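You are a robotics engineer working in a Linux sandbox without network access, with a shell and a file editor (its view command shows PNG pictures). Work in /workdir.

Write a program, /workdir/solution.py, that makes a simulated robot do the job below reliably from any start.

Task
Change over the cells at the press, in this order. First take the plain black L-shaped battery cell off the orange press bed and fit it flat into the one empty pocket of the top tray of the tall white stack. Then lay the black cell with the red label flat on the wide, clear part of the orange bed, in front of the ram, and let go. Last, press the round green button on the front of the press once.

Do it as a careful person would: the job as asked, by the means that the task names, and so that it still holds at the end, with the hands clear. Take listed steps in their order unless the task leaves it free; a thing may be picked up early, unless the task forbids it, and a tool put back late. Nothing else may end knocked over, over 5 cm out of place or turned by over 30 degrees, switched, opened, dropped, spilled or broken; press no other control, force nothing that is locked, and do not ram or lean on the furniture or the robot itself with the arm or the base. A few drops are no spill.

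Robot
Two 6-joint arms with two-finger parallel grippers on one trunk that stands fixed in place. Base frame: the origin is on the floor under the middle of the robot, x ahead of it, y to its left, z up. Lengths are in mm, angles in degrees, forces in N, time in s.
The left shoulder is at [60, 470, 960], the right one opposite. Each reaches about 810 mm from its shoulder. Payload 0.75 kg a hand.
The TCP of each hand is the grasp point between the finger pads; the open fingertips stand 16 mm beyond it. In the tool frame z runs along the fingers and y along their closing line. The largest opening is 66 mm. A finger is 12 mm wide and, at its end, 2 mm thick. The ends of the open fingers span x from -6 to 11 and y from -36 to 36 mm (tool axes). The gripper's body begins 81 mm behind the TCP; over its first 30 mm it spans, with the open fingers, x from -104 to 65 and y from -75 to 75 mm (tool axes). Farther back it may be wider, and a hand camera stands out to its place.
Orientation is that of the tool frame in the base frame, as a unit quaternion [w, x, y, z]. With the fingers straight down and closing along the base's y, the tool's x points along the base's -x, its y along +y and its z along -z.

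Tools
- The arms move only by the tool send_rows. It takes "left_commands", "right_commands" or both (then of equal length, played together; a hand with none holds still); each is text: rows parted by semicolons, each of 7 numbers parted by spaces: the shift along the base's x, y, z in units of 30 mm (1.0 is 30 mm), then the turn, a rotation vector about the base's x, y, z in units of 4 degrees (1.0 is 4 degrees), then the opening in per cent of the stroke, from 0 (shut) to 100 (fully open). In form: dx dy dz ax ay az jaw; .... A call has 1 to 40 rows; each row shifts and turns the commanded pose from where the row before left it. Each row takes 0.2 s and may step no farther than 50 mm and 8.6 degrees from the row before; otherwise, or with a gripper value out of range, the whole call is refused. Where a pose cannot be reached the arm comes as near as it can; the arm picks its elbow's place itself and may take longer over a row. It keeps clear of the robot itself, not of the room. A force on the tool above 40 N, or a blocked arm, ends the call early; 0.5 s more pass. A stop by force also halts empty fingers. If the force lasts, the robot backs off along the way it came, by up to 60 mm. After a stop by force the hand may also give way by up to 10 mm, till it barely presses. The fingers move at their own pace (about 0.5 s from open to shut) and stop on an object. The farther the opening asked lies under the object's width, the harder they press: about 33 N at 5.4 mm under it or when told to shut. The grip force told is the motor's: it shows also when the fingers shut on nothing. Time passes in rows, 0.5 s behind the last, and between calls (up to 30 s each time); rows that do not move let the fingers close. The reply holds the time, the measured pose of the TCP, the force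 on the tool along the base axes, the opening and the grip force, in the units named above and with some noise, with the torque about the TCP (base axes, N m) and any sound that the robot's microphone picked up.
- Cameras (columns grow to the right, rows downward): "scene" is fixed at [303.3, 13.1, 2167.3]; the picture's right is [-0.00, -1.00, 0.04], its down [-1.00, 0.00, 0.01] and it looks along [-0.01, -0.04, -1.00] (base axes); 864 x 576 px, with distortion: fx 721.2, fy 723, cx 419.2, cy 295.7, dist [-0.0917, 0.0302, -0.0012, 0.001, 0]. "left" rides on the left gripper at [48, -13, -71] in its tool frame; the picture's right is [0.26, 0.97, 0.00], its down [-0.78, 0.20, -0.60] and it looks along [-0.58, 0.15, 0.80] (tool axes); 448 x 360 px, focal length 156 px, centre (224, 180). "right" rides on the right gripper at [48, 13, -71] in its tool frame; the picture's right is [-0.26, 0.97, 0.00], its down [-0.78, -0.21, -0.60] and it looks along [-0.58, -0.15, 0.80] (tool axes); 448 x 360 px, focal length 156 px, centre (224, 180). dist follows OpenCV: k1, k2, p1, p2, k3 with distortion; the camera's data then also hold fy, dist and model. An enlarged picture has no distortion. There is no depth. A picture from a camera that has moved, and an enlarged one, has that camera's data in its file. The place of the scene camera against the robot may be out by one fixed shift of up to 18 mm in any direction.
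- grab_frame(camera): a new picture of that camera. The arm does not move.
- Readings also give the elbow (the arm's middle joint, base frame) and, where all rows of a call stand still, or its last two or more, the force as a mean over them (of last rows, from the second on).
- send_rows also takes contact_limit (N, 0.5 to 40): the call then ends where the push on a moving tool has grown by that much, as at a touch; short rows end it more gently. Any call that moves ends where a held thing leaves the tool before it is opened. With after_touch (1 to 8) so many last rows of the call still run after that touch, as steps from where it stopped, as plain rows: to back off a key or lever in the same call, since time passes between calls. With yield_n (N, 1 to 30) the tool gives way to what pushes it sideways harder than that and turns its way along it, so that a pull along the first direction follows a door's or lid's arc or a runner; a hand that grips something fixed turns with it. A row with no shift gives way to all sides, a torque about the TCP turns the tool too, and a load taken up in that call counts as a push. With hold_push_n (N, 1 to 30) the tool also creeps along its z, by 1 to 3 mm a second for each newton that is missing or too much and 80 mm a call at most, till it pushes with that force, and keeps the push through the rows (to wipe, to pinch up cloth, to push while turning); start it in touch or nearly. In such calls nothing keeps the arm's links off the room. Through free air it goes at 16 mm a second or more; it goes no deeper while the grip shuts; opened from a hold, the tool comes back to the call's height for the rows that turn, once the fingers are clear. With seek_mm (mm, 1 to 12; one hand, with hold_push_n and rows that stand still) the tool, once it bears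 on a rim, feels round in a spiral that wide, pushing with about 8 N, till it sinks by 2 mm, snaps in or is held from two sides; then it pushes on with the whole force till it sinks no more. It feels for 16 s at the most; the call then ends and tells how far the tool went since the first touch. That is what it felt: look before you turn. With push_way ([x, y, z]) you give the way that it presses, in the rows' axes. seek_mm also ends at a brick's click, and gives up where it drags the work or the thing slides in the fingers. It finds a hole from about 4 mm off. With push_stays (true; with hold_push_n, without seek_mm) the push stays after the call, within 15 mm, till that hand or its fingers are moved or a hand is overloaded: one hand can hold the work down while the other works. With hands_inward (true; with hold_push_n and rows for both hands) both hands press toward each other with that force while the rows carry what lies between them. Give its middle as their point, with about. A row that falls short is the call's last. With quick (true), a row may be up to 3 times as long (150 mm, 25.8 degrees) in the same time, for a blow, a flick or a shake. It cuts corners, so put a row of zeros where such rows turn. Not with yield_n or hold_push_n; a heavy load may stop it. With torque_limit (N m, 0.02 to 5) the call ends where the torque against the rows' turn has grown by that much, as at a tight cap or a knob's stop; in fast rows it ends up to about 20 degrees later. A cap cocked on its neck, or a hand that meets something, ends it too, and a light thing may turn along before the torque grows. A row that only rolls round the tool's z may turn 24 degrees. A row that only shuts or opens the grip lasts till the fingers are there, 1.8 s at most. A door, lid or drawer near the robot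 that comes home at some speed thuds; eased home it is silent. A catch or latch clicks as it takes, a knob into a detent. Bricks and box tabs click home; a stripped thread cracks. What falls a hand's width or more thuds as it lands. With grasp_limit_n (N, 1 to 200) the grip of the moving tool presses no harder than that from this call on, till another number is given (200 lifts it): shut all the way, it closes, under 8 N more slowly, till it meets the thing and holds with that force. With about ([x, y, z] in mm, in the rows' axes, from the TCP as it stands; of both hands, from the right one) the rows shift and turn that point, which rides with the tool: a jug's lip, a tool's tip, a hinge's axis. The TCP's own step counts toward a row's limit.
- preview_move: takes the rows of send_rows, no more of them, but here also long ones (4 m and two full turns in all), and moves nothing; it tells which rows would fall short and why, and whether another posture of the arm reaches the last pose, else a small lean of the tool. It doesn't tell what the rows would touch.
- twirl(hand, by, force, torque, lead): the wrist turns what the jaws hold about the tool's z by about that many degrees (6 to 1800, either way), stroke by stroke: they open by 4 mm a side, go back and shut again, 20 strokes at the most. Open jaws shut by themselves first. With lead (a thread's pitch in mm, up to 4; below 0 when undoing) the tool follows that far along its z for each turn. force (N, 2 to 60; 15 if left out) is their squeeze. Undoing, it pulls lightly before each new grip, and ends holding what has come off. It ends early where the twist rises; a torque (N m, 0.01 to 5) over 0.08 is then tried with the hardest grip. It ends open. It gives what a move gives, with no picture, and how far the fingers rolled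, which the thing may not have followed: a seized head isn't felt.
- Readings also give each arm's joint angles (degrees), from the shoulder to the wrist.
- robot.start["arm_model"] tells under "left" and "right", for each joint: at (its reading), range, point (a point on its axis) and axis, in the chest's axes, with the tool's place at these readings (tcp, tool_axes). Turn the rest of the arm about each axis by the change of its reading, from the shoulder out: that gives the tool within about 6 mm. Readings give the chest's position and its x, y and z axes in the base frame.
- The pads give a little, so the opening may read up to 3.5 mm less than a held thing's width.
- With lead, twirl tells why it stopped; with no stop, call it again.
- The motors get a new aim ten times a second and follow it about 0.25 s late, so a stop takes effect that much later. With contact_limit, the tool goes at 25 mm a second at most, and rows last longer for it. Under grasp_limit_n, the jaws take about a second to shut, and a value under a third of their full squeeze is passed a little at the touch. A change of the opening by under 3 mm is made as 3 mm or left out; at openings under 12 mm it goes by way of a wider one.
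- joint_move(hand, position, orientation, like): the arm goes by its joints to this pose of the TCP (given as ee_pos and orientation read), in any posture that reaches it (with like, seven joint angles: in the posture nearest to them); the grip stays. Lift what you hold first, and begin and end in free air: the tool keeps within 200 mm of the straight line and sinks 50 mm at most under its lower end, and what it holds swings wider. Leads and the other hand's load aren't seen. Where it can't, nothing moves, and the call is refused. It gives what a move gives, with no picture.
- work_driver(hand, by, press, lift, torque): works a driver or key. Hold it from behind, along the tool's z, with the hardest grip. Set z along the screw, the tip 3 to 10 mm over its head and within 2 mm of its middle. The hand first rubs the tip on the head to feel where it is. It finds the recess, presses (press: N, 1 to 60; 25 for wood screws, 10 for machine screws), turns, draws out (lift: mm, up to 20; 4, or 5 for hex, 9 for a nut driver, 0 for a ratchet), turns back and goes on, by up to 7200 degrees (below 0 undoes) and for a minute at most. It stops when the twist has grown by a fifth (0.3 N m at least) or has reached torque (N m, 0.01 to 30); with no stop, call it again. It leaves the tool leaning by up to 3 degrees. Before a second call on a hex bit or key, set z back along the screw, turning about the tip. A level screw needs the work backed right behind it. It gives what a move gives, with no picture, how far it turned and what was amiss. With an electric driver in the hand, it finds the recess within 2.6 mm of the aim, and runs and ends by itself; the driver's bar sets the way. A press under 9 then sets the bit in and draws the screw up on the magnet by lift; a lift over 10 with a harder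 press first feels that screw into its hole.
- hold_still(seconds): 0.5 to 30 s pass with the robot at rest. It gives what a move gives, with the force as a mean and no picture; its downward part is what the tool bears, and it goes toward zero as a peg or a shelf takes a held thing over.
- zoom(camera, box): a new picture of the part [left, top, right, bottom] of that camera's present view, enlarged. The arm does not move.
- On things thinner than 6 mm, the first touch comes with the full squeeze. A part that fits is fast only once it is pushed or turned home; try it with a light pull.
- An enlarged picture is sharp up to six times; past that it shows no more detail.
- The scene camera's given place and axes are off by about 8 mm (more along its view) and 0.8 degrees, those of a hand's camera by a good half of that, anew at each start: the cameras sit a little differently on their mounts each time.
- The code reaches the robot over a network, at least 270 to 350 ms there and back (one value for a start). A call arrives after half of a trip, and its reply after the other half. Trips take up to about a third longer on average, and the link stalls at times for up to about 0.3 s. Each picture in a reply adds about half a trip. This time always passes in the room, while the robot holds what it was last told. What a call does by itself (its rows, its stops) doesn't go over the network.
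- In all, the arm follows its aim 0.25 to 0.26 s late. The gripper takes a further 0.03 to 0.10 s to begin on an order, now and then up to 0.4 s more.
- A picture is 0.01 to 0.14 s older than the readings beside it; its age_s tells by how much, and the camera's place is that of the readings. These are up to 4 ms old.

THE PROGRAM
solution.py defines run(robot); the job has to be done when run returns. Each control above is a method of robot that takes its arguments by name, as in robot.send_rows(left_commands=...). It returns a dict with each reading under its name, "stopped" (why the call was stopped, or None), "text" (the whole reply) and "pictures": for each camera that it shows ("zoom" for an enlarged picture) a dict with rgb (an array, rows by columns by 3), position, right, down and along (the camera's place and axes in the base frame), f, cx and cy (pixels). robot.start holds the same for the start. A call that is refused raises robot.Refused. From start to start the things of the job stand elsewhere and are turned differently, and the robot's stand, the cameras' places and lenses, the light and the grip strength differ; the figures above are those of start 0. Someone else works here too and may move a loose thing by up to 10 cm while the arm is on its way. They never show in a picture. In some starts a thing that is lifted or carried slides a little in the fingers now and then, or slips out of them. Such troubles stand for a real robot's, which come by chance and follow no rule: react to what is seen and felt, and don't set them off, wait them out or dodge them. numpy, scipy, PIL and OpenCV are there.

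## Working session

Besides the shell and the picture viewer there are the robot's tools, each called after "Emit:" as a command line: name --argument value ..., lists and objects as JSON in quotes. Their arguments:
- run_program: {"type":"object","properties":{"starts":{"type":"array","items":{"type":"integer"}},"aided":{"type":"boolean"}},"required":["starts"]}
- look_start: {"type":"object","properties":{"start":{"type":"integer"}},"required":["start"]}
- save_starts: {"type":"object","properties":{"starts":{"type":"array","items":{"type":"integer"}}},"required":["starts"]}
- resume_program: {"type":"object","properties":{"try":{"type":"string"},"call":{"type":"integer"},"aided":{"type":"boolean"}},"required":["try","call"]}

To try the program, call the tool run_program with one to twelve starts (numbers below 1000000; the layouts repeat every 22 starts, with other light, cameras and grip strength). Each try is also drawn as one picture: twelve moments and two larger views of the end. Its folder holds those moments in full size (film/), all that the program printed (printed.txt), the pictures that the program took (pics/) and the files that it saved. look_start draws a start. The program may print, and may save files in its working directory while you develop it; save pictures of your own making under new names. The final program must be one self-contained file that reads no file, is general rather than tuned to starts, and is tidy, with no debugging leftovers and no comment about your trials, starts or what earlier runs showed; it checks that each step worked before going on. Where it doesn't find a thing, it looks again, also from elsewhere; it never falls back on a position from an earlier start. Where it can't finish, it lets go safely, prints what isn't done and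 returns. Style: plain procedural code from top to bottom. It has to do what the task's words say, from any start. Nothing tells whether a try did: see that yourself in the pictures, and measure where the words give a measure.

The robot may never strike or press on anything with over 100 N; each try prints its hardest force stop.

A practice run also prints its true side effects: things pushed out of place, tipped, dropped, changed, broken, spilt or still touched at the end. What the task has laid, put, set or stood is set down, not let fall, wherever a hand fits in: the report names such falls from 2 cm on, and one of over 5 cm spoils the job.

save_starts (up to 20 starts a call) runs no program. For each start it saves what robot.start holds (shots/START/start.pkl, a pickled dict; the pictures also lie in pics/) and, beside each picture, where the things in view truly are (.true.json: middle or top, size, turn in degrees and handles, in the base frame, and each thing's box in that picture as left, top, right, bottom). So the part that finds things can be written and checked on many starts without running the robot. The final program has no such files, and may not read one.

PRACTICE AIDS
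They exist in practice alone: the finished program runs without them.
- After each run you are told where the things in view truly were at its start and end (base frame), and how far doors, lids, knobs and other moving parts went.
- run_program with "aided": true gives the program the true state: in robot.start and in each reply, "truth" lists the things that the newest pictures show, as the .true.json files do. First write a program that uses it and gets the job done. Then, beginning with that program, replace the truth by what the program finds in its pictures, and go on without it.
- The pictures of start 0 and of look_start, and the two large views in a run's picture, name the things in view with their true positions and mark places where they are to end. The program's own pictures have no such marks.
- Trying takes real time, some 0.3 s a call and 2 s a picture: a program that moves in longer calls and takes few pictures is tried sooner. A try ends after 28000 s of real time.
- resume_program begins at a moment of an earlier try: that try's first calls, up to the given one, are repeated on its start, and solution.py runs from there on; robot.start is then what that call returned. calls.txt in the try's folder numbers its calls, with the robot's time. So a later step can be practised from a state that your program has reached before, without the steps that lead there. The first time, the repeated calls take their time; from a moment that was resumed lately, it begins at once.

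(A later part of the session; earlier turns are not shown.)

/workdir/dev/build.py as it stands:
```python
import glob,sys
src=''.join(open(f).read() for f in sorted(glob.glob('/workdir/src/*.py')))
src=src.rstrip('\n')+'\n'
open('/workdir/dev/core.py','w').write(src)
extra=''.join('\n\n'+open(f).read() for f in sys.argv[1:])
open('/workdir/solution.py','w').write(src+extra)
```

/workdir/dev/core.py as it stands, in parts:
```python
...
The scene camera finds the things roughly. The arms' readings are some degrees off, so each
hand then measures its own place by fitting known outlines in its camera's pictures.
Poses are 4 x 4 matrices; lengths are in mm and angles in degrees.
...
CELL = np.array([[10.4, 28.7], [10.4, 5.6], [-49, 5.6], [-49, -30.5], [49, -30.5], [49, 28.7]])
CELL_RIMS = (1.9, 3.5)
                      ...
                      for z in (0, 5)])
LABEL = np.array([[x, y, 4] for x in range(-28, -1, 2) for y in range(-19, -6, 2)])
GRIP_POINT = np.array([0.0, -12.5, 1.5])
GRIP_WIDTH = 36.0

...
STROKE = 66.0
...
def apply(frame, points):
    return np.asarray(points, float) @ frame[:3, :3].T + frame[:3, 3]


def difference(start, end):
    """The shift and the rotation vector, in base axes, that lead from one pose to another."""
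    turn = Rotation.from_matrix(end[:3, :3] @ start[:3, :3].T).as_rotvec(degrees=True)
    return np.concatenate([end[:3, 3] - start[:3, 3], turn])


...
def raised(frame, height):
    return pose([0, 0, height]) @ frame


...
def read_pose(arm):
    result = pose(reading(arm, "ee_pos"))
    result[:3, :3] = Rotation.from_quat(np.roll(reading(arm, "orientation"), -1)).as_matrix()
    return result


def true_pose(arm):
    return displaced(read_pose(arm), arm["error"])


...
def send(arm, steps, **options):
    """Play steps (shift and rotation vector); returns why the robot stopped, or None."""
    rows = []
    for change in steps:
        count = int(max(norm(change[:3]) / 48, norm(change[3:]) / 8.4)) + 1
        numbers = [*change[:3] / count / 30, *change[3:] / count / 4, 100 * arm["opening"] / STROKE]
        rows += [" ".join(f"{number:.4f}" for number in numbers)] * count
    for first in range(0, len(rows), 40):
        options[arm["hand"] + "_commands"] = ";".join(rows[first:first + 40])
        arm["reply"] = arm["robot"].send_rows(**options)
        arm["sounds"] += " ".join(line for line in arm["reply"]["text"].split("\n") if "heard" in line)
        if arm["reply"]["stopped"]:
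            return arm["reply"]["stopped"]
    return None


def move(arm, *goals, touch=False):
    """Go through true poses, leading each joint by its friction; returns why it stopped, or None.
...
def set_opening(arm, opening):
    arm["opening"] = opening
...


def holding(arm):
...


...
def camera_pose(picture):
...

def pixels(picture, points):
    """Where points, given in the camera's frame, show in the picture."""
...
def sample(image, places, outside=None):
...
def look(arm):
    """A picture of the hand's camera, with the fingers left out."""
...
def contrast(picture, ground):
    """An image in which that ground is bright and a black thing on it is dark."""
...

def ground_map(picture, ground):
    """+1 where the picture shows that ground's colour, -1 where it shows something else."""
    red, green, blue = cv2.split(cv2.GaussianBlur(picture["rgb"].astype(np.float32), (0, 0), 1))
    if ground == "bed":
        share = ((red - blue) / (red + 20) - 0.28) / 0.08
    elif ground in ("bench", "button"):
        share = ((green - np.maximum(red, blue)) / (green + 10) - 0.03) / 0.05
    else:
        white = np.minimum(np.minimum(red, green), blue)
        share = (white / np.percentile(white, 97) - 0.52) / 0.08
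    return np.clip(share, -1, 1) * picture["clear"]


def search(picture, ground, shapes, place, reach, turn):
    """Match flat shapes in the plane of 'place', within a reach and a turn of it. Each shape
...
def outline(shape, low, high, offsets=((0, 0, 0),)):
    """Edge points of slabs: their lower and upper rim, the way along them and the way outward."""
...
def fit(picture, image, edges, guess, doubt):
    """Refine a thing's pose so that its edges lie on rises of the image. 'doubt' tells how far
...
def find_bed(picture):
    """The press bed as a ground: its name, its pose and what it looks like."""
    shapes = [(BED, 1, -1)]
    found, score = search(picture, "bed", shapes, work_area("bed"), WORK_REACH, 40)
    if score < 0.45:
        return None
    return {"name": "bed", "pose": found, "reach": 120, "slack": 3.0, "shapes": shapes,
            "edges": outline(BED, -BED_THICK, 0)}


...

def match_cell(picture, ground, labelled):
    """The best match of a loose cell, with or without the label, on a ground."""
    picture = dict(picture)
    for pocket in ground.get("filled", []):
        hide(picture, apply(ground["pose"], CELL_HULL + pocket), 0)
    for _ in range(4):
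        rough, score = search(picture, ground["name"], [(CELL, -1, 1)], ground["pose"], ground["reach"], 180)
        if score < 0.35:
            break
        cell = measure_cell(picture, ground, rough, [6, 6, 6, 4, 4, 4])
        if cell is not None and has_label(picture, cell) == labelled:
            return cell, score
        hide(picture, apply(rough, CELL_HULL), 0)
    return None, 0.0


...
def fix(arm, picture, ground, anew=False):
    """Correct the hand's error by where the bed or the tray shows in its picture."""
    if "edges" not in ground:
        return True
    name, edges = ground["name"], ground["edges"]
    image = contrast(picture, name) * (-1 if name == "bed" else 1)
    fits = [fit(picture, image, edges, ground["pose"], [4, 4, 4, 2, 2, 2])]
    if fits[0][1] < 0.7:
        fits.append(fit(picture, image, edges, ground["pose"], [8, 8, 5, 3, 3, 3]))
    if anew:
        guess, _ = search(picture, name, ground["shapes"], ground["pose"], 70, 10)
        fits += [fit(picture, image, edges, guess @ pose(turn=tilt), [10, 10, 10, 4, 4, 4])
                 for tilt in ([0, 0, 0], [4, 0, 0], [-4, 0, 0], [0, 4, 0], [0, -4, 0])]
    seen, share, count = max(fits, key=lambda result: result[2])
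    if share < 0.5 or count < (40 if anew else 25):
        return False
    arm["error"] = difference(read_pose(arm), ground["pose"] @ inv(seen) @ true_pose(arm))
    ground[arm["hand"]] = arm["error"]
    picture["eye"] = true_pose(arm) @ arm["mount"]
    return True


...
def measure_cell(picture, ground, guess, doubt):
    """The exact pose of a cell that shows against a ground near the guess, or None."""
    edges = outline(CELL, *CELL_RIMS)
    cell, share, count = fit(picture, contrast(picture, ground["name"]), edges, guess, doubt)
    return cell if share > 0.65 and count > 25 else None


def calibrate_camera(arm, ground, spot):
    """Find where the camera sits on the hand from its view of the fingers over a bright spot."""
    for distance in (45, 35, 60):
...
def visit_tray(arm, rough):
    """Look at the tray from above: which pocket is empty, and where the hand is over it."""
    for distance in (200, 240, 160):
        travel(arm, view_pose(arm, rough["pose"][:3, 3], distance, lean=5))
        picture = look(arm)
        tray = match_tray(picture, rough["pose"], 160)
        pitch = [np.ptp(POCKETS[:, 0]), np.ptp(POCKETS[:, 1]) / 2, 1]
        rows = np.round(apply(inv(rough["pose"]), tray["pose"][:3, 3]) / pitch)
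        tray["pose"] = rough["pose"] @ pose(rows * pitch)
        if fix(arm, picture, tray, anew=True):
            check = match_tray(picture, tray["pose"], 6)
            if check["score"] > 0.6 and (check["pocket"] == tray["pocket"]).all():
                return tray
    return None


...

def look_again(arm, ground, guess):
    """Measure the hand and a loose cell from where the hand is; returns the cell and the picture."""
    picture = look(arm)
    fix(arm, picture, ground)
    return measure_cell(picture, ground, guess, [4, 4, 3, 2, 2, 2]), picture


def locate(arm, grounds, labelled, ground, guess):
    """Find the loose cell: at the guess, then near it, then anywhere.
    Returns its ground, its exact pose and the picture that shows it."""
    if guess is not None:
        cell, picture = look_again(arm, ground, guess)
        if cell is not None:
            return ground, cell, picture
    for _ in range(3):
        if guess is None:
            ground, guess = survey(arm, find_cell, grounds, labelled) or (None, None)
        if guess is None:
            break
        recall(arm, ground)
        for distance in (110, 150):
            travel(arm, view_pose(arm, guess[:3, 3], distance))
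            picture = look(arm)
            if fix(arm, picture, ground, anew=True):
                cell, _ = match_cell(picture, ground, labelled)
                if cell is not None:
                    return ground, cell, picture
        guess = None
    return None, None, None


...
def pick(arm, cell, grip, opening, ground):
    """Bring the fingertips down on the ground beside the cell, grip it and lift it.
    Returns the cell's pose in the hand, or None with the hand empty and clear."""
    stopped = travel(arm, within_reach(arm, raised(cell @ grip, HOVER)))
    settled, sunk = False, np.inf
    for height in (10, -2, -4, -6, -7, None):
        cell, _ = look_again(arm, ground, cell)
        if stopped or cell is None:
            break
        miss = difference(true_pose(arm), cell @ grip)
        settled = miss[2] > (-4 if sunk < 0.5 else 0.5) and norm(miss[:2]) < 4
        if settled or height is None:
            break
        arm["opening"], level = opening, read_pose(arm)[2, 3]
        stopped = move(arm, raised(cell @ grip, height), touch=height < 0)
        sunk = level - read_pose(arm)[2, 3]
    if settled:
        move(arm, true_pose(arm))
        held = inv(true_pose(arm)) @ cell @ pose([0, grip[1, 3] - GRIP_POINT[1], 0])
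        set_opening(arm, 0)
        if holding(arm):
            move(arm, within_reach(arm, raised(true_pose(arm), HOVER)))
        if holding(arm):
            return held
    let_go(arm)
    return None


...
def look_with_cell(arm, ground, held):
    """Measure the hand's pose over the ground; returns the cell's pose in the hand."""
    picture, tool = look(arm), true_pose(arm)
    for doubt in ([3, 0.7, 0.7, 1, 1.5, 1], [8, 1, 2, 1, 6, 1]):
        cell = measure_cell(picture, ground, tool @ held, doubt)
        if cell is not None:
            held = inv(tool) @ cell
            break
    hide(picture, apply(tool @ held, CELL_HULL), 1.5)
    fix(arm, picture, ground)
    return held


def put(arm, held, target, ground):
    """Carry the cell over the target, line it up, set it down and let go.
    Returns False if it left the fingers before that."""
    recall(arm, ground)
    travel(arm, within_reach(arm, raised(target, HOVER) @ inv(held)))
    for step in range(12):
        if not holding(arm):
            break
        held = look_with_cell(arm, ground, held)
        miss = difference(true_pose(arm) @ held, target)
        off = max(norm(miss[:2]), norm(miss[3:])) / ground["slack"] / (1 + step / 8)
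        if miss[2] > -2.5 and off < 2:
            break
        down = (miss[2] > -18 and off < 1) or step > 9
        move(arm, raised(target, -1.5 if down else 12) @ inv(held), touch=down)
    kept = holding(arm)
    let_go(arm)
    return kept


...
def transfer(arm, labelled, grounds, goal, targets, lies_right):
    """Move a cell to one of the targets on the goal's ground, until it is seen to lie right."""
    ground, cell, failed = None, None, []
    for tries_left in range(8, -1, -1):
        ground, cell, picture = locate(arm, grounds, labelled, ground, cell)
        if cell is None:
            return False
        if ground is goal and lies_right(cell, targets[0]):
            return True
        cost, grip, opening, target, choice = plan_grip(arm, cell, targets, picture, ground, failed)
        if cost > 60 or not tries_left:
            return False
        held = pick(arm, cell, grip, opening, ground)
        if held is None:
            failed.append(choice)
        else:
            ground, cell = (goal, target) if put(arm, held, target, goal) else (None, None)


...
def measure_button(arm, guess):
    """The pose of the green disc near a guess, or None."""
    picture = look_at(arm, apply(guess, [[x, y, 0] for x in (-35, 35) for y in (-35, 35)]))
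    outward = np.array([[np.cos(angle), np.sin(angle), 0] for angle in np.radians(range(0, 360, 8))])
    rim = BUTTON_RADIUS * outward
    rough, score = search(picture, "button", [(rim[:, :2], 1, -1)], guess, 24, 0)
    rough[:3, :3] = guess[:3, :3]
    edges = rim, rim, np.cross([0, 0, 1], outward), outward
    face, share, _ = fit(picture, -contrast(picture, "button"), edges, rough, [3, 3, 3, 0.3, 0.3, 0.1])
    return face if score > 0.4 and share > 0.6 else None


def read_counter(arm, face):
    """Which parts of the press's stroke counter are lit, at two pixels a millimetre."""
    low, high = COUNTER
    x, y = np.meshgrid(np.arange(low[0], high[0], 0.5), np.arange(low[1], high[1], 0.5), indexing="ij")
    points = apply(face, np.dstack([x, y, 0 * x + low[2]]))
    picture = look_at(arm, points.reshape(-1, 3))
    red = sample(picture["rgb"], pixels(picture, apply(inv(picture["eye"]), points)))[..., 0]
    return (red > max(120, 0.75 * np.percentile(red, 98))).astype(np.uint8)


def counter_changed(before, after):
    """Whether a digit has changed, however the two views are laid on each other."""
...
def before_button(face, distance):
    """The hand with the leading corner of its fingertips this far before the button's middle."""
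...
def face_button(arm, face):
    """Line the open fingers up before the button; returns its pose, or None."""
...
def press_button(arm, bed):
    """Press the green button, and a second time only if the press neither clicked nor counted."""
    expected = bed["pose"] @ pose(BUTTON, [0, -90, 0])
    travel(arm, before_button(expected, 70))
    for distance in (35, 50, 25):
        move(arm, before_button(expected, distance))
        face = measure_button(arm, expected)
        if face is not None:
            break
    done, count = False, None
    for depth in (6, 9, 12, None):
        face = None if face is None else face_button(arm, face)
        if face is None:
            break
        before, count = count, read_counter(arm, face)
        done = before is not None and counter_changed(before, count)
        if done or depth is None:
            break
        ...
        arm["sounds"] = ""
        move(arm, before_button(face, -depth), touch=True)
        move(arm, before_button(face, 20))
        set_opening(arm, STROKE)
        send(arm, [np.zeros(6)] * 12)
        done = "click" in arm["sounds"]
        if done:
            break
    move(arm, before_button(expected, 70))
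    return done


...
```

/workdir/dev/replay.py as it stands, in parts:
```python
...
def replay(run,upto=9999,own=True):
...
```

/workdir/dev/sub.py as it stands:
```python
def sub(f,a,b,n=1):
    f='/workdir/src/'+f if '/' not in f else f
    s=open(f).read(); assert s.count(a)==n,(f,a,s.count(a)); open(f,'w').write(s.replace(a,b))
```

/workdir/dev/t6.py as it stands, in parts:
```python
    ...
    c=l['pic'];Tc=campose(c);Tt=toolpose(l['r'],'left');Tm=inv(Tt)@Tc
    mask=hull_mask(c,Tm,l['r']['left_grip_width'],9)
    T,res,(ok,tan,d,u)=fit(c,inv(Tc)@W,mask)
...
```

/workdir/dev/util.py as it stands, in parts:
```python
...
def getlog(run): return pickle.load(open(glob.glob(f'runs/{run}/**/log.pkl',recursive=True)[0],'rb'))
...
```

View /workdir/v/a.png

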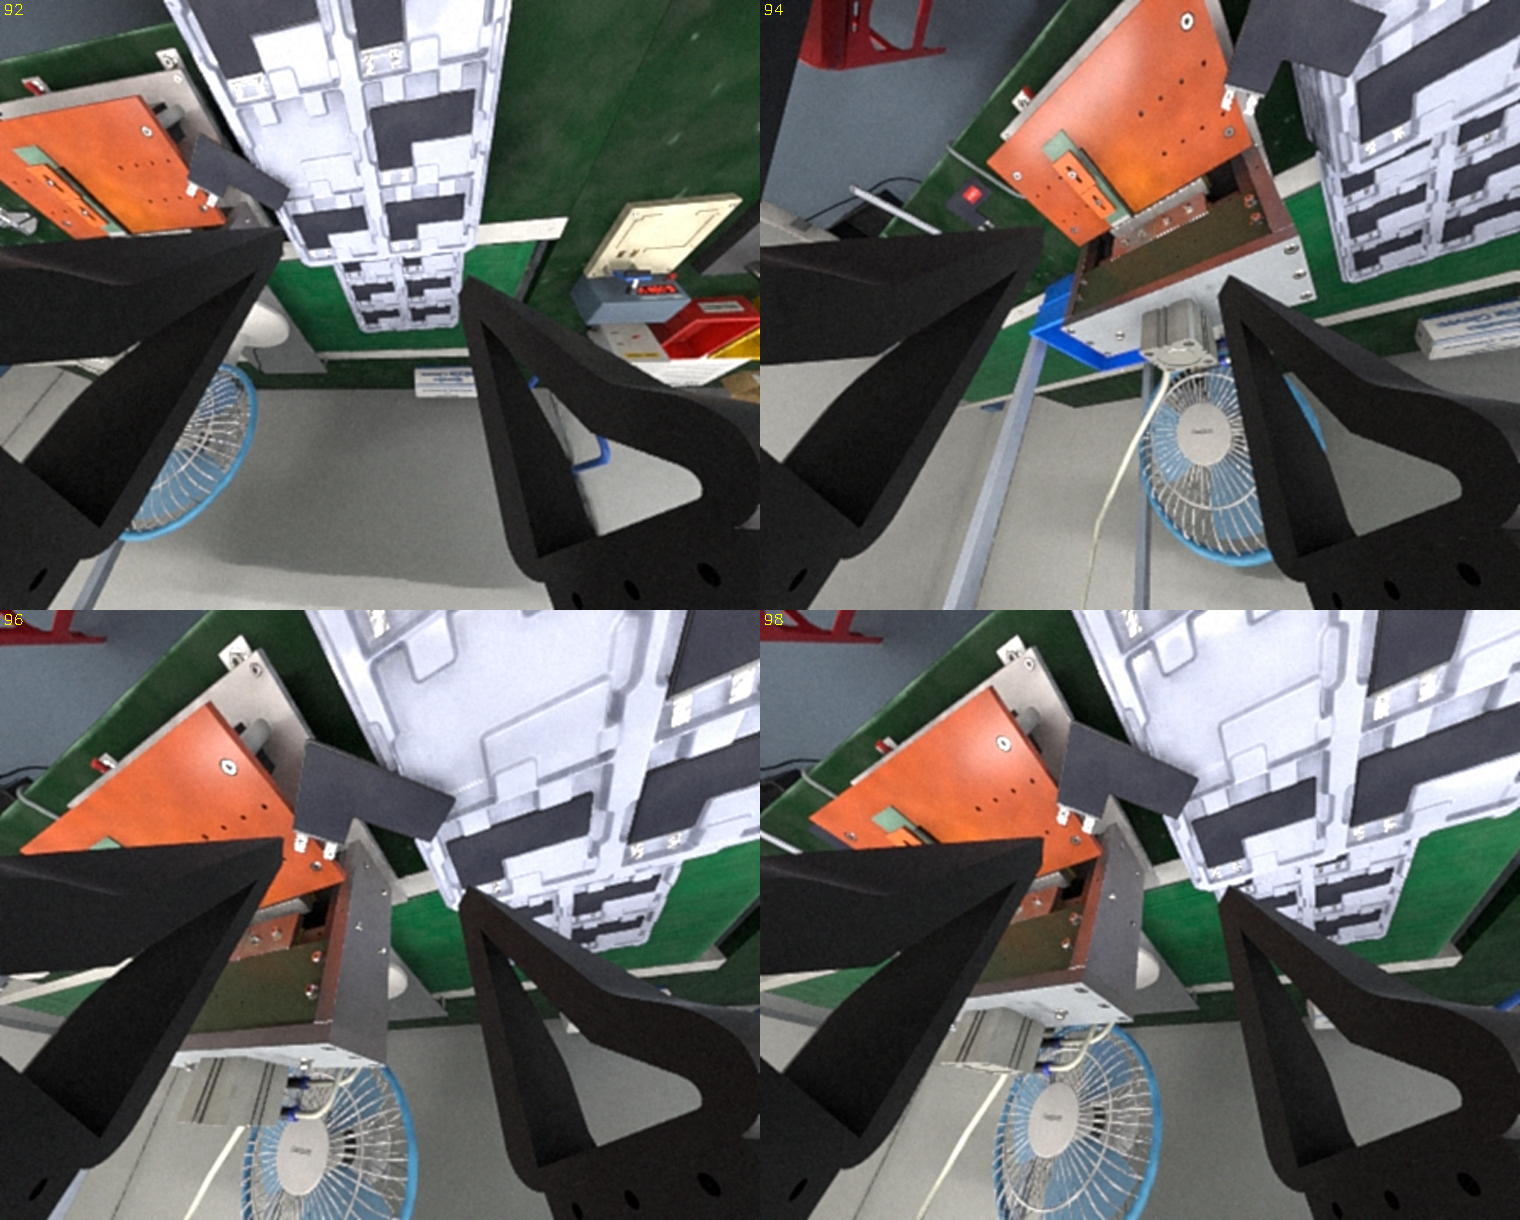

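```bash
cd /workdir; cp -r src src_013; python3 - <<'E'
import sys; sys.path.insert(0,'dev')
from sub import sub
# --- head
sub('10_head.py','''LABEL = np.array([[x, y, 4] for x in range(-28, -1, 2) for y in range(-19, -6, 2)])
''','''LABEL = np.array([[x, y, 4] for x in range(-28, -1, 2) for y in range(-19, -6, 2)])
BARE_FACE = LABEL + [42, 0, 0]
''')
# --- refusals count as stops
sub('20_arm.py','''        arm["reply"] = arm["robot"].send_rows(**options)
''','''        try:
            arm["reply"] = arm["robot"].send_rows(**options)
        except arm["robot"].Refused as refusal:
            return f"refused: {refusal}"
''')
# --- maps
sub('30_vis.py','''    red, green, blue = cv2.split(cv2.GaussianBlur(picture["rgb"].astype(np.float32), (0, 0), 1))
    if ground == "bed":
        share = ((red - blue) / (red + 20) - 0.28) / 0.08
    elif ground in ("bench", "button"):
        share = ((green - np.maximum(red, blue)) / (green + 10) - 0.03) / 0.05
    else:
        white = np.minimum(np.minimum(red, green), blue)
        share = (white / np.percentile(white, 97) - 0.52) / 0.08
    return np.clip(share, -1, 1) * picture["clear"]
''','''    red, green, blue = cv2.split(cv2.GaussianBlur(picture["rgb"].astype(np.float32), (0, 0), 1))
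    white = np.minimum(np.minimum(red, green), blue)
    greenness = (green - np.maximum(red, blue)) / (green + 10)
    shares = {"bed": ((red - blue) / (red + 20) - 0.28) / 0.08,
              "tray": (white / np.percentile(white, 97) - 0.52) / 0.08,
              "bench": (greenness - 0.03) / 0.05, "button": (greenness - 0.3) / 0.08}
    shares["any"] = np.max([shares["bed"], shares["tray"], shares["bench"]], axis=0)
    return np.clip(shares[ground], -1, 1) * picture["clear"]
''')
sub('30_vis.py','''def ground_map(picture, ground):''','''def unlikeness(picture, cell):
    """An image that is dark where the picture has the colour of this cell, whatever lies round it."""
    rgb = picture["rgb"].astype(np.float32)
    face = sample(rgb, pixels(picture, apply(inv(picture["eye"]) @ cell, BARE_FACE))[None])[0]
    return norm(rgb - np.median(face, axis=0), axis=2)


def ground_map(picture, ground):''')
# --- finding
sub('40_find.py','''"pose": found, "reach": 120, "slack": 3.0, "shapes": shapes,
            "edges"''','''"pose": found, "reach": 170, "slack": 3.0, "shapes": shapes,
            "colour": "any", "edges"''')
sub('40_find.py','''        rough, score = search(picture, ground["name"], [(CELL, -1, 1)], ground["pose"], ground["reach"], 180)
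''','''        rough, score = search_cell(picture, ground, ground["pose"], ground["reach"], 180)
''')
sub('40_find.py','''def match_cell(picture, ground, labelled):''','''def search_cell(picture, ground, place, reach, turn):
    return search(picture, ground.get("colour", ground["name"]), [(CELL, -1, 1)], place, reach, turn)


def match_cell(picture, ground, labelled):''')
sub('40_find.py','''    fits = [fit(picture, image, edges, ground["pose"], [4, 4, 4, 2, 2, 2])]
    if fits[0][1] < 0.7:
        fits.append(fit(picture, image, edges, ground["pose"], [8, 8, 5, 3, 3, 3]))
''','''    fits = []
    for doubt in ([4, 4, 4, 2, 2, 2], [8, 8, 5, 3, 3, 3], [15, 15, 8, 3, 3, 3]):
        fits.append(fit(picture, image, edges, ground["pose"], doubt))
        if fits[-1][1] > 0.7:
            break
''')
sub('40_find.py','''    cell, share, count = fit(picture, contrast(picture, ground["name"]), edges, guess, doubt)
    return cell if share > 0.65 and count > 25 else None
''','''    cell, share, count = fit(picture, contrast(picture, ground["name"]), edges, guess, doubt)
    if share > 0.7 and count > 25:
        return cell
    cell, share, count = fit(picture, unlikeness(picture, guess), edges, guess, doubt)
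    return cell if share > 0.7 and count > 25 else None
''')
E
python3 dev/build.py; cat > dev/t19.py <<'E'
# generic finder on the bridging cell
from replay import *
import core as C
G=replay('012_start9',99)
done=set()
bed=None
for c,p,e,guess,out in G['_FITS']:
    if c>=68 and c not in done:
        done.add(c)
        if bed is None:
            s,log=getlog('012_start9'); q=dict(log[2][2]['pictures']['zoom']); q['eye']=C.camera_pose(q); q['clear']=np.ones(q['rgb'].shape[:2],np.float32); bed=C.find_bed(q)
        p=dict(p)
        r,sc=C.search_cell(p,bed,bed['pose'],170,180)
        E=C.outline(C.CELL,*C.CELL_RIMS)
        f1=C.fit(p,C.contrast(p,'bed'),E,r,[6,6,6,4,4,4]); f2=C.fit(p,C.unlikeness(p,r),E,r,[6,6,6,4,4,4])
        print(c,G['_p'](r),round(sc,2),'%.2f/%d'%f1[1:],'%.2f/%d'%f2[1:],G['_p'](f2[0]))
E
python3 dev/t19.py
```

```text
Not done: the plain cell is not in its pocket, the red-label cell not laid, the button not pressed.
69 [ 429.  147.  875. -139.    0.    0.] 0.8 0.31/31 0.90/90 [ 429.5  148.   866.3 -136.5    1.     3.8]
70 [ 429.  147.  875. -139.    0.    0.] 0.81 0.27/27 0.90/90 [ 429.5  148.   866.  -136.5    0.7    4.2]
72 [402. 150. 875.  11.   0.   0.] 0.45 0.05/5 0.39/39 [398.3 149.5 872.9   8.9   1.3  -4. ]
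74 [357. 114. 875.  53.   0.   0.] 0.32 0.07/3 0.41/11 [365.7 114.4 879.1  52.    1.6  -0.6]
76 [381. 123. 875. 139.   0.   0.] 0.49 0.19/13 0.42/31 [381.1 123.6 873.6 136.1  -1.7   2.6]
78 [ 429.  147.  875. -139.    0.    0.] 0.8 0.26/26 0.90/90 [ 429.5  148.   866.  -136.5    0.6    4.5]
79 [ 429.  147.  875. -139.    0.    0.] 0.8 0.28/28 0.90/90 [ 429.5  148.   866.2 -136.6    1.2    4.3]
81 [ 420.  147.  875. -137.    0.    0.] 0.5 0.45/45 0.81/81 [ 418.9  150.   877.2 -137.    -4.4    3.6]
83 [ 435.  150.  875. -129.    0.    0.] 0.46 0.12/11 0.92/57 [ 432.   158.7  874.1 -138.9   -1.8    2.7]
85 [ 429.  150.  875. -136.    0.    0.] 0.6 0.23/21 0.78/73 [ 429.9  153.6  874.7 -137.5   -1.6    2.1]
87 [ 426.  147.  875. -139.    0.    0.] 0.66 0.25/23 0.85/80 [ 426.   144.9  872.  -138.    -0.7    2.6]
89 [ 429.  147.  875. -139.    0.    0.] 0.8 0.34/34 0.90/90 [ 429.6  148.   866.2 -136.6    1.4    4.3]
90 [ 429.  147.  875. -139.    0.    0.] 0.8 0.33/33 0.90/90 [ 429.5  148.1  866.5 -136.5   -0.9    5.3]
92 [ 417.  138.  875. -136.    0.    0.] 0.47 0.45/45 0.74/74 [ 416.3  140.8  879.9 -136.5   -3.4    4.3]
94 [ 426.  147.  875. -140.    0.    0.] 0.63 0.15/11 0.93/66 [ 427.8  148.9  871.6 -138.7    0.1    3.7]
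96 [ 426.  144.  875. -136.    0.    0.] 0.68 0.31/31 0.81/81 [ 428.   146.2  873.2 -136.8   -0.5    4.8]
98 [ 426.  144.  875. -138.    0.    0.] 0.73 0.29/29 0.87/87 [ 426.7  144.1  871.3 -138.2   -1.9    6.1]
```

```bash
cd /workdir; python3 - <<'E'
import sys; sys.path.insert(0,'dev')
from sub import sub
sub('50_do.py','''def look_again(arm, ground, guess):
    """Measure the hand and a loose cell from where the hand is; returns the cell and the picture."""
    picture = look(arm)
    fix(arm, picture, ground)
    return measure_cell(picture, ground, guess, [4, 4, 3, 2, 2, 2]), picture
''','''def track_cell(picture, ground, guess):
    """The exact pose of a loose cell that still lies at or near the guess, or None."""
    cell = measure_cell(picture, ground, guess, [4, 4, 3, 2, 2, 2])
    if cell is None:
        rough, _ = search_cell(picture, ground, guess, 22, 10)
        cell = measure_cell(picture, ground, rough, [6, 6, 6, 4, 4, 4])
    return cell
''')
sub('50_do.py','''        cell, picture = look_again(arm, ground, guess)
        if cell is not None:
            return ground, cell, picture
    for _ in range(3):''','''        picture = look(arm)
        cell = track_cell(picture, ground, guess) if fix(arm, picture, ground) else None
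        if cell is not None:
            return ground, cell, picture
    for _ in range(3):''')
sub('50_do.py','''    settled, sunk = False, np.inf
    for height in (10, -2, -4, -6, -7, None):
        cell, _ = look_again(arm, ground, cell)
        if stopped or cell is None:
            break
        miss = difference(true_pose(arm), cell @ grip)
        settled = miss[2] > (-4 if sunk < 0.5 else 0.5) and norm(miss[:2]) < 4
        if settled or height is None:
            break
        arm["opening"], level = opening, read_pose(arm)[2, 3]
        stopped = move(arm, raised(cell @ grip, height), touch=height < 0)
        sunk = level - read_pose(arm)[2, 3]
''','''    settled, stalled, depth = False, False, 0
    for _ in range(9):
        picture = look(arm)
        fix(arm, picture, ground)
        cell = track_cell(picture, ground, cell)
        if stopped or cell is None:
            break
        along, across, above = apply(inv(cell), true_pose(arm)[:3, 3]) - grip[:3, 3]
        lined_up = abs(along) < 7 and abs(across) < 4
        settled = lined_up and above < (4 if stalled else -0.5)
        if settled:
            break
        depth = min(depth + 2, 7) if lined_up and above < 18 else 0
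        arm["opening"], level = opening, read_pose(arm)[2, 3]
        stopped = move(arm, raised(cell @ grip, -depth or 10), touch=depth > 0)
        stalled = depth > 0 and level - read_pose(arm)[2, 3] < 0.5
''')
sub('50_do.py','''    for doubt in ([3, 0.7, 0.7, 1, 1.5, 1], [8, 1, 2, 1, 6, 1]):
        cell = measure_cell(picture, ground, tool @ held, doubt)
        if cell is not None:
            held = inv(tool) @ cell
            break
''','''    image, edges = unlikeness(picture, tool @ held), outline(CELL, *CELL_RIMS)
    near, far = (fit(picture, image, edges, tool @ held, doubt)
                 for doubt in ([3, 1.5, 0.7, 1, 1.5, 1], [8, 1.5, 2, 1, 6, 1]))
    cell, share, count = far if far[1] > near[1] + 0.25 else near
    if share > 0.55 and count > 25:
        held = inv(tool) @ cell
''')
sub('50_do.py','''    for step in range(12):
        if not holding(arm):
            break
        held = look_with_cell(arm, ground, held)
        miss = difference(true_pose(arm) @ held, target)
        off = max(norm(miss[:2]), norm(miss[3:])) / ground["slack"] / (1 + step / 8)
        if miss[2] > -2.5 and off < 2:
            break
        down = (miss[2] > -18 and off < 1) or step > 9
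        move(arm, raised(target, -1.5 if down else 12) @ inv(held), touch=down)
''','''    stalled = False
    for step in range(12):
        if not holding(arm):
            break
        held = look_with_cell(arm, ground, held)
        miss = difference(target, true_pose(arm) @ held)
        off = max(norm(miss[:2]), norm(miss[3:5]) / 2.5, abs(miss[5])) / ground["slack"] / (1 + step / 8)
        if miss[2] < (4.5 if stalled else 2.5) and off < 2:
            break
        down, level = (miss[2] < 18 and off < 1) or step > 9, read_pose(arm)[2, 3]
        move(arm, raised(target, -1.5 if down else 12) @ inv(held), touch=down)
        stalled = down and level - read_pose(arm)[2, 3] < 0.5
''')
sub('50_do.py','range(8, -1, -1)','range(12, -1, -1)')

sub('60_button.py','''    rough, score = search(picture, "button", [(rim[:, :2], 1, -1)], guess, 24, 0)''','''    rough, score = search(picture, "button", [(rim[:, :2], 1, -1)], guess, 30, 0)''')
sub('60_button.py','for x in (-35, 35) for y in (-35, 35)','for x in (-42, 42) for y in (-42, 42)')
sub('60_button.py','''    """Which parts of the press's stroke counter are lit, at two pixels a millimetre."""
''','''    """Which parts of the press's stroke counter are lit, at two pixels a millimetre."""
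    move(arm, before_button(face, 35))
''')
s=open('src/60_button.py').read()
i=s.index('    done, count = False, None'); j=s.index('    move(arm, before_button(expected, 70))\n    return done')
s=s[:i]+'''    done = False
    for depth in (6, 9, 12):
        count = None if face is None else read_counter(arm, face)
        face = None if face is None else face_button(arm, face)
        if face is None:
            break
        set_opening(arm, 0)
        arm["sounds"] = ""
        move(arm, before_button(face, -depth), touch=True)
        move(arm, before_button(face, 20))
        set_opening(arm, STROKE)
        done = counter_changed(count, read_counter(arm, face)) or "click" in arm["sounds"]
        if done:
            break
'''+s[j:]
open('src/60_button.py','w').write(s)
E
python3 dev/build.py dev/wrap.py; cat > dev/t20.py <<'E'
# held-cell fits: ground contrast against colour distance, on old logs
from replay import *
import core as C
for run in sys.argv[1:]:
    G=replay(run+'/',999) if False else replay(run,999)
    E=C.outline(C.CELL,*C.CELL_RIMS); seen=set(); out=[]
    for c,p,e,guess,o in G['_FITS']:
        if len(e[0])==len(E[0]) and c not in seen:
            seen.add(c)
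            r=G['_LOG'][c-1][2]
            if any(33<r[h+'_grip_width']<36.5 for h in('left','right')):
                f2=C.fit(p,C.unlikeness(p,guess),E,guess,[3,1.5,.7,1,1.5,1])
                out.append('%d %.2f/%.2f %s'%(c,o[1],f2[1],np.round(C.difference(o[0],f2[0]),1)))
    print(run); print('\n'.join(out))
E
python3 dev/t20.py 013_start5 013_start9 013_start4 013_start11 2>&1 | grep -v "one"
```

```text
Traceback (most recent call last):
  File "/workdir/dev/t20.py", line 11, in <module>
    if any(33<r[h+'_grip_width']<36.5 for h in('left','right')):
       ~~~^^^^^^^^^^^^^^^^^^^^^^^^^^^^^^^^^^^^^^^^^^^^^^^^^^^^^
  File "/workdir/dev/t20.py", line 11, in <genexpr>
    if any(33<r[h+'_grip_width']<36.5 for h in('left','right')):
              ~^^^^^^^^^^^^^^^^^
KeyError: 'left_grip_width'
```

```bash
cd /workdir; sed -i "s/r=G\['_LOG'\]\[c-1\]\[2\]/r=[l[2] for l in G['_LOG'][:c] if l[0]=='send_rows'][-1]/" dev/t20.py; python3 dev/t20.py 013_start5 013_start9 013_start4 013_start11 2>&1 | grep -v "one"
```

```text
013_start5
25 0.64/0.68 [ 0.   0.1  0.5 -0.3  0.2  0.1]
27 0.58/0.48 [-0.2 -0.   0.2  0.3  0.  -0.1]
29 0.80/0.87 [-0.4 -0.1  0.3  0.4  0.  -0.5]
31 0.90/0.89 [-0.2 -0.   0.3  0.3  0.1 -0.2]
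33 0.80/0.78 [-0.1  0.   0.3  0.3  0.  -0.1]
35 0.91/0.77 [ 0.5  0.4  2.6  2.8  0.7 -0.5]
63 0.73/1.00 [-0.2 -0.   0.4  0.6  0.5  0.1]
65 0.93/0.70 [-0.1  0.5 -0.2  0.2  0.6 -0.2]
67 1.00/0.82 [-0.   0.8 -0.1 -0.3 -0.2 -0.1]
013_start9
25 0.90/0.90 [ 0.  -0.2  0.2 -0.1 -0.1  0. ]
27 0.84/0.78 [ 0.1 -0.1  0.2 -0.1  0.   0. ]
29 0.82/0.82 [ 0.  -0.2  0.2 -0.1 -0.1 -0. ]
31 0.81/0.79 [ 0.  -0.1  0.2 -0.1 -0.  -0. ]
33 0.81/0.75 [ 0.  -0.1  0.2 -0.  -0.1 -0. ]
35 0.48/0.47 [-0.1  0.1 -0.1  0.1  0.  -0. ]
37 0.48/0.48 [-0.  -0.   0.   0.  -0.1  0. ]
39 0.95/0.83 [-0.  -0.1  0.1  0.1 -0.2 -0.1]
41 0.87/0.78 [-0.  -0.1  0.1  0.  -0.1 -0. ]
43 0.88/0.76 [ 0.  -0.2  0.   0.  -0.  -0. ]
79 0.74/0.85 [-0.2  0.5 -0.   1.4  0.2  0.1]
81 0.88/0.92 [ 0.1  2.3 -0.  -1.  -0.1 -0.1]
83 0.99/0.92 [ 0.1  2.3  0.  -1.3 -0.4 -0.1]
013_start4
25 0.73/0.79 [ 0.   0.1  0.2 -0.  -0.2  0. ]
27 0.84/0.85 [0.  0.3 0.2 0.1 0.1 0.1]
29 0.88/0.86 [ 0.   0.2  0.2  0.1 -0.   0.1]
31 0.84/0.78 [0.1 0.4 0.3 0.  0.1 0.2]
33 0.95/0.83 [-0.   0.3  0.3  0.1  0.1  0.2]
62 0.75/0.83 [-0.1  1.7  0.2  1.2 -0.7  0.1]
64 0.92/0.96 [-0.   1.1  0.  -0.2 -0.2 -0.1]
66 1.00/1.00 [ 0.   1.  -0.  -0.4 -0.5 -0.1]
013_start11
25 0.87/0.87 [-0.1  0.   0.   0.3 -0.3  0. ]
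27 0.87/0.93 [-0.  -0.   0.2  0.1 -0.1  0.1]
29 0.63/0.56 [ 0.1 -0.   0.4 -0.3 -0.3  0.2]
57 0.70/0.87 [ 0.  -0.3  0.3 -0.2 -0.3 -0. ]
59 0.90/0.69 [-0.1 -0.   0.2  0.  -0.2  0.1]
61 0.76/0.73 [-0.2  0.3  0.2  1.   0.2  0.2]
63 0.91/0.74 [ 0.1  1.5 -0.4  0.   0.8 -0.3]
65 0.94/0.73 [ 0.   1.3 -0.3 -0.3  0.2 -0.2]
```

```bash
cd /workdir; python3 - <<'E'
import sys; sys.path.insert(0,'dev')
from sub import sub
sub('50_do.py','unlikeness(picture, tool @ held), outline','contrast(picture, ground["name"]), outline')
E
cat >> dev/wrap.py <<'E'
E
python3 dev/build.py dev/wrap.py; python3 -c "import ast;ast.parse(open('solution.py').read())"
```

```text
(no output)
```

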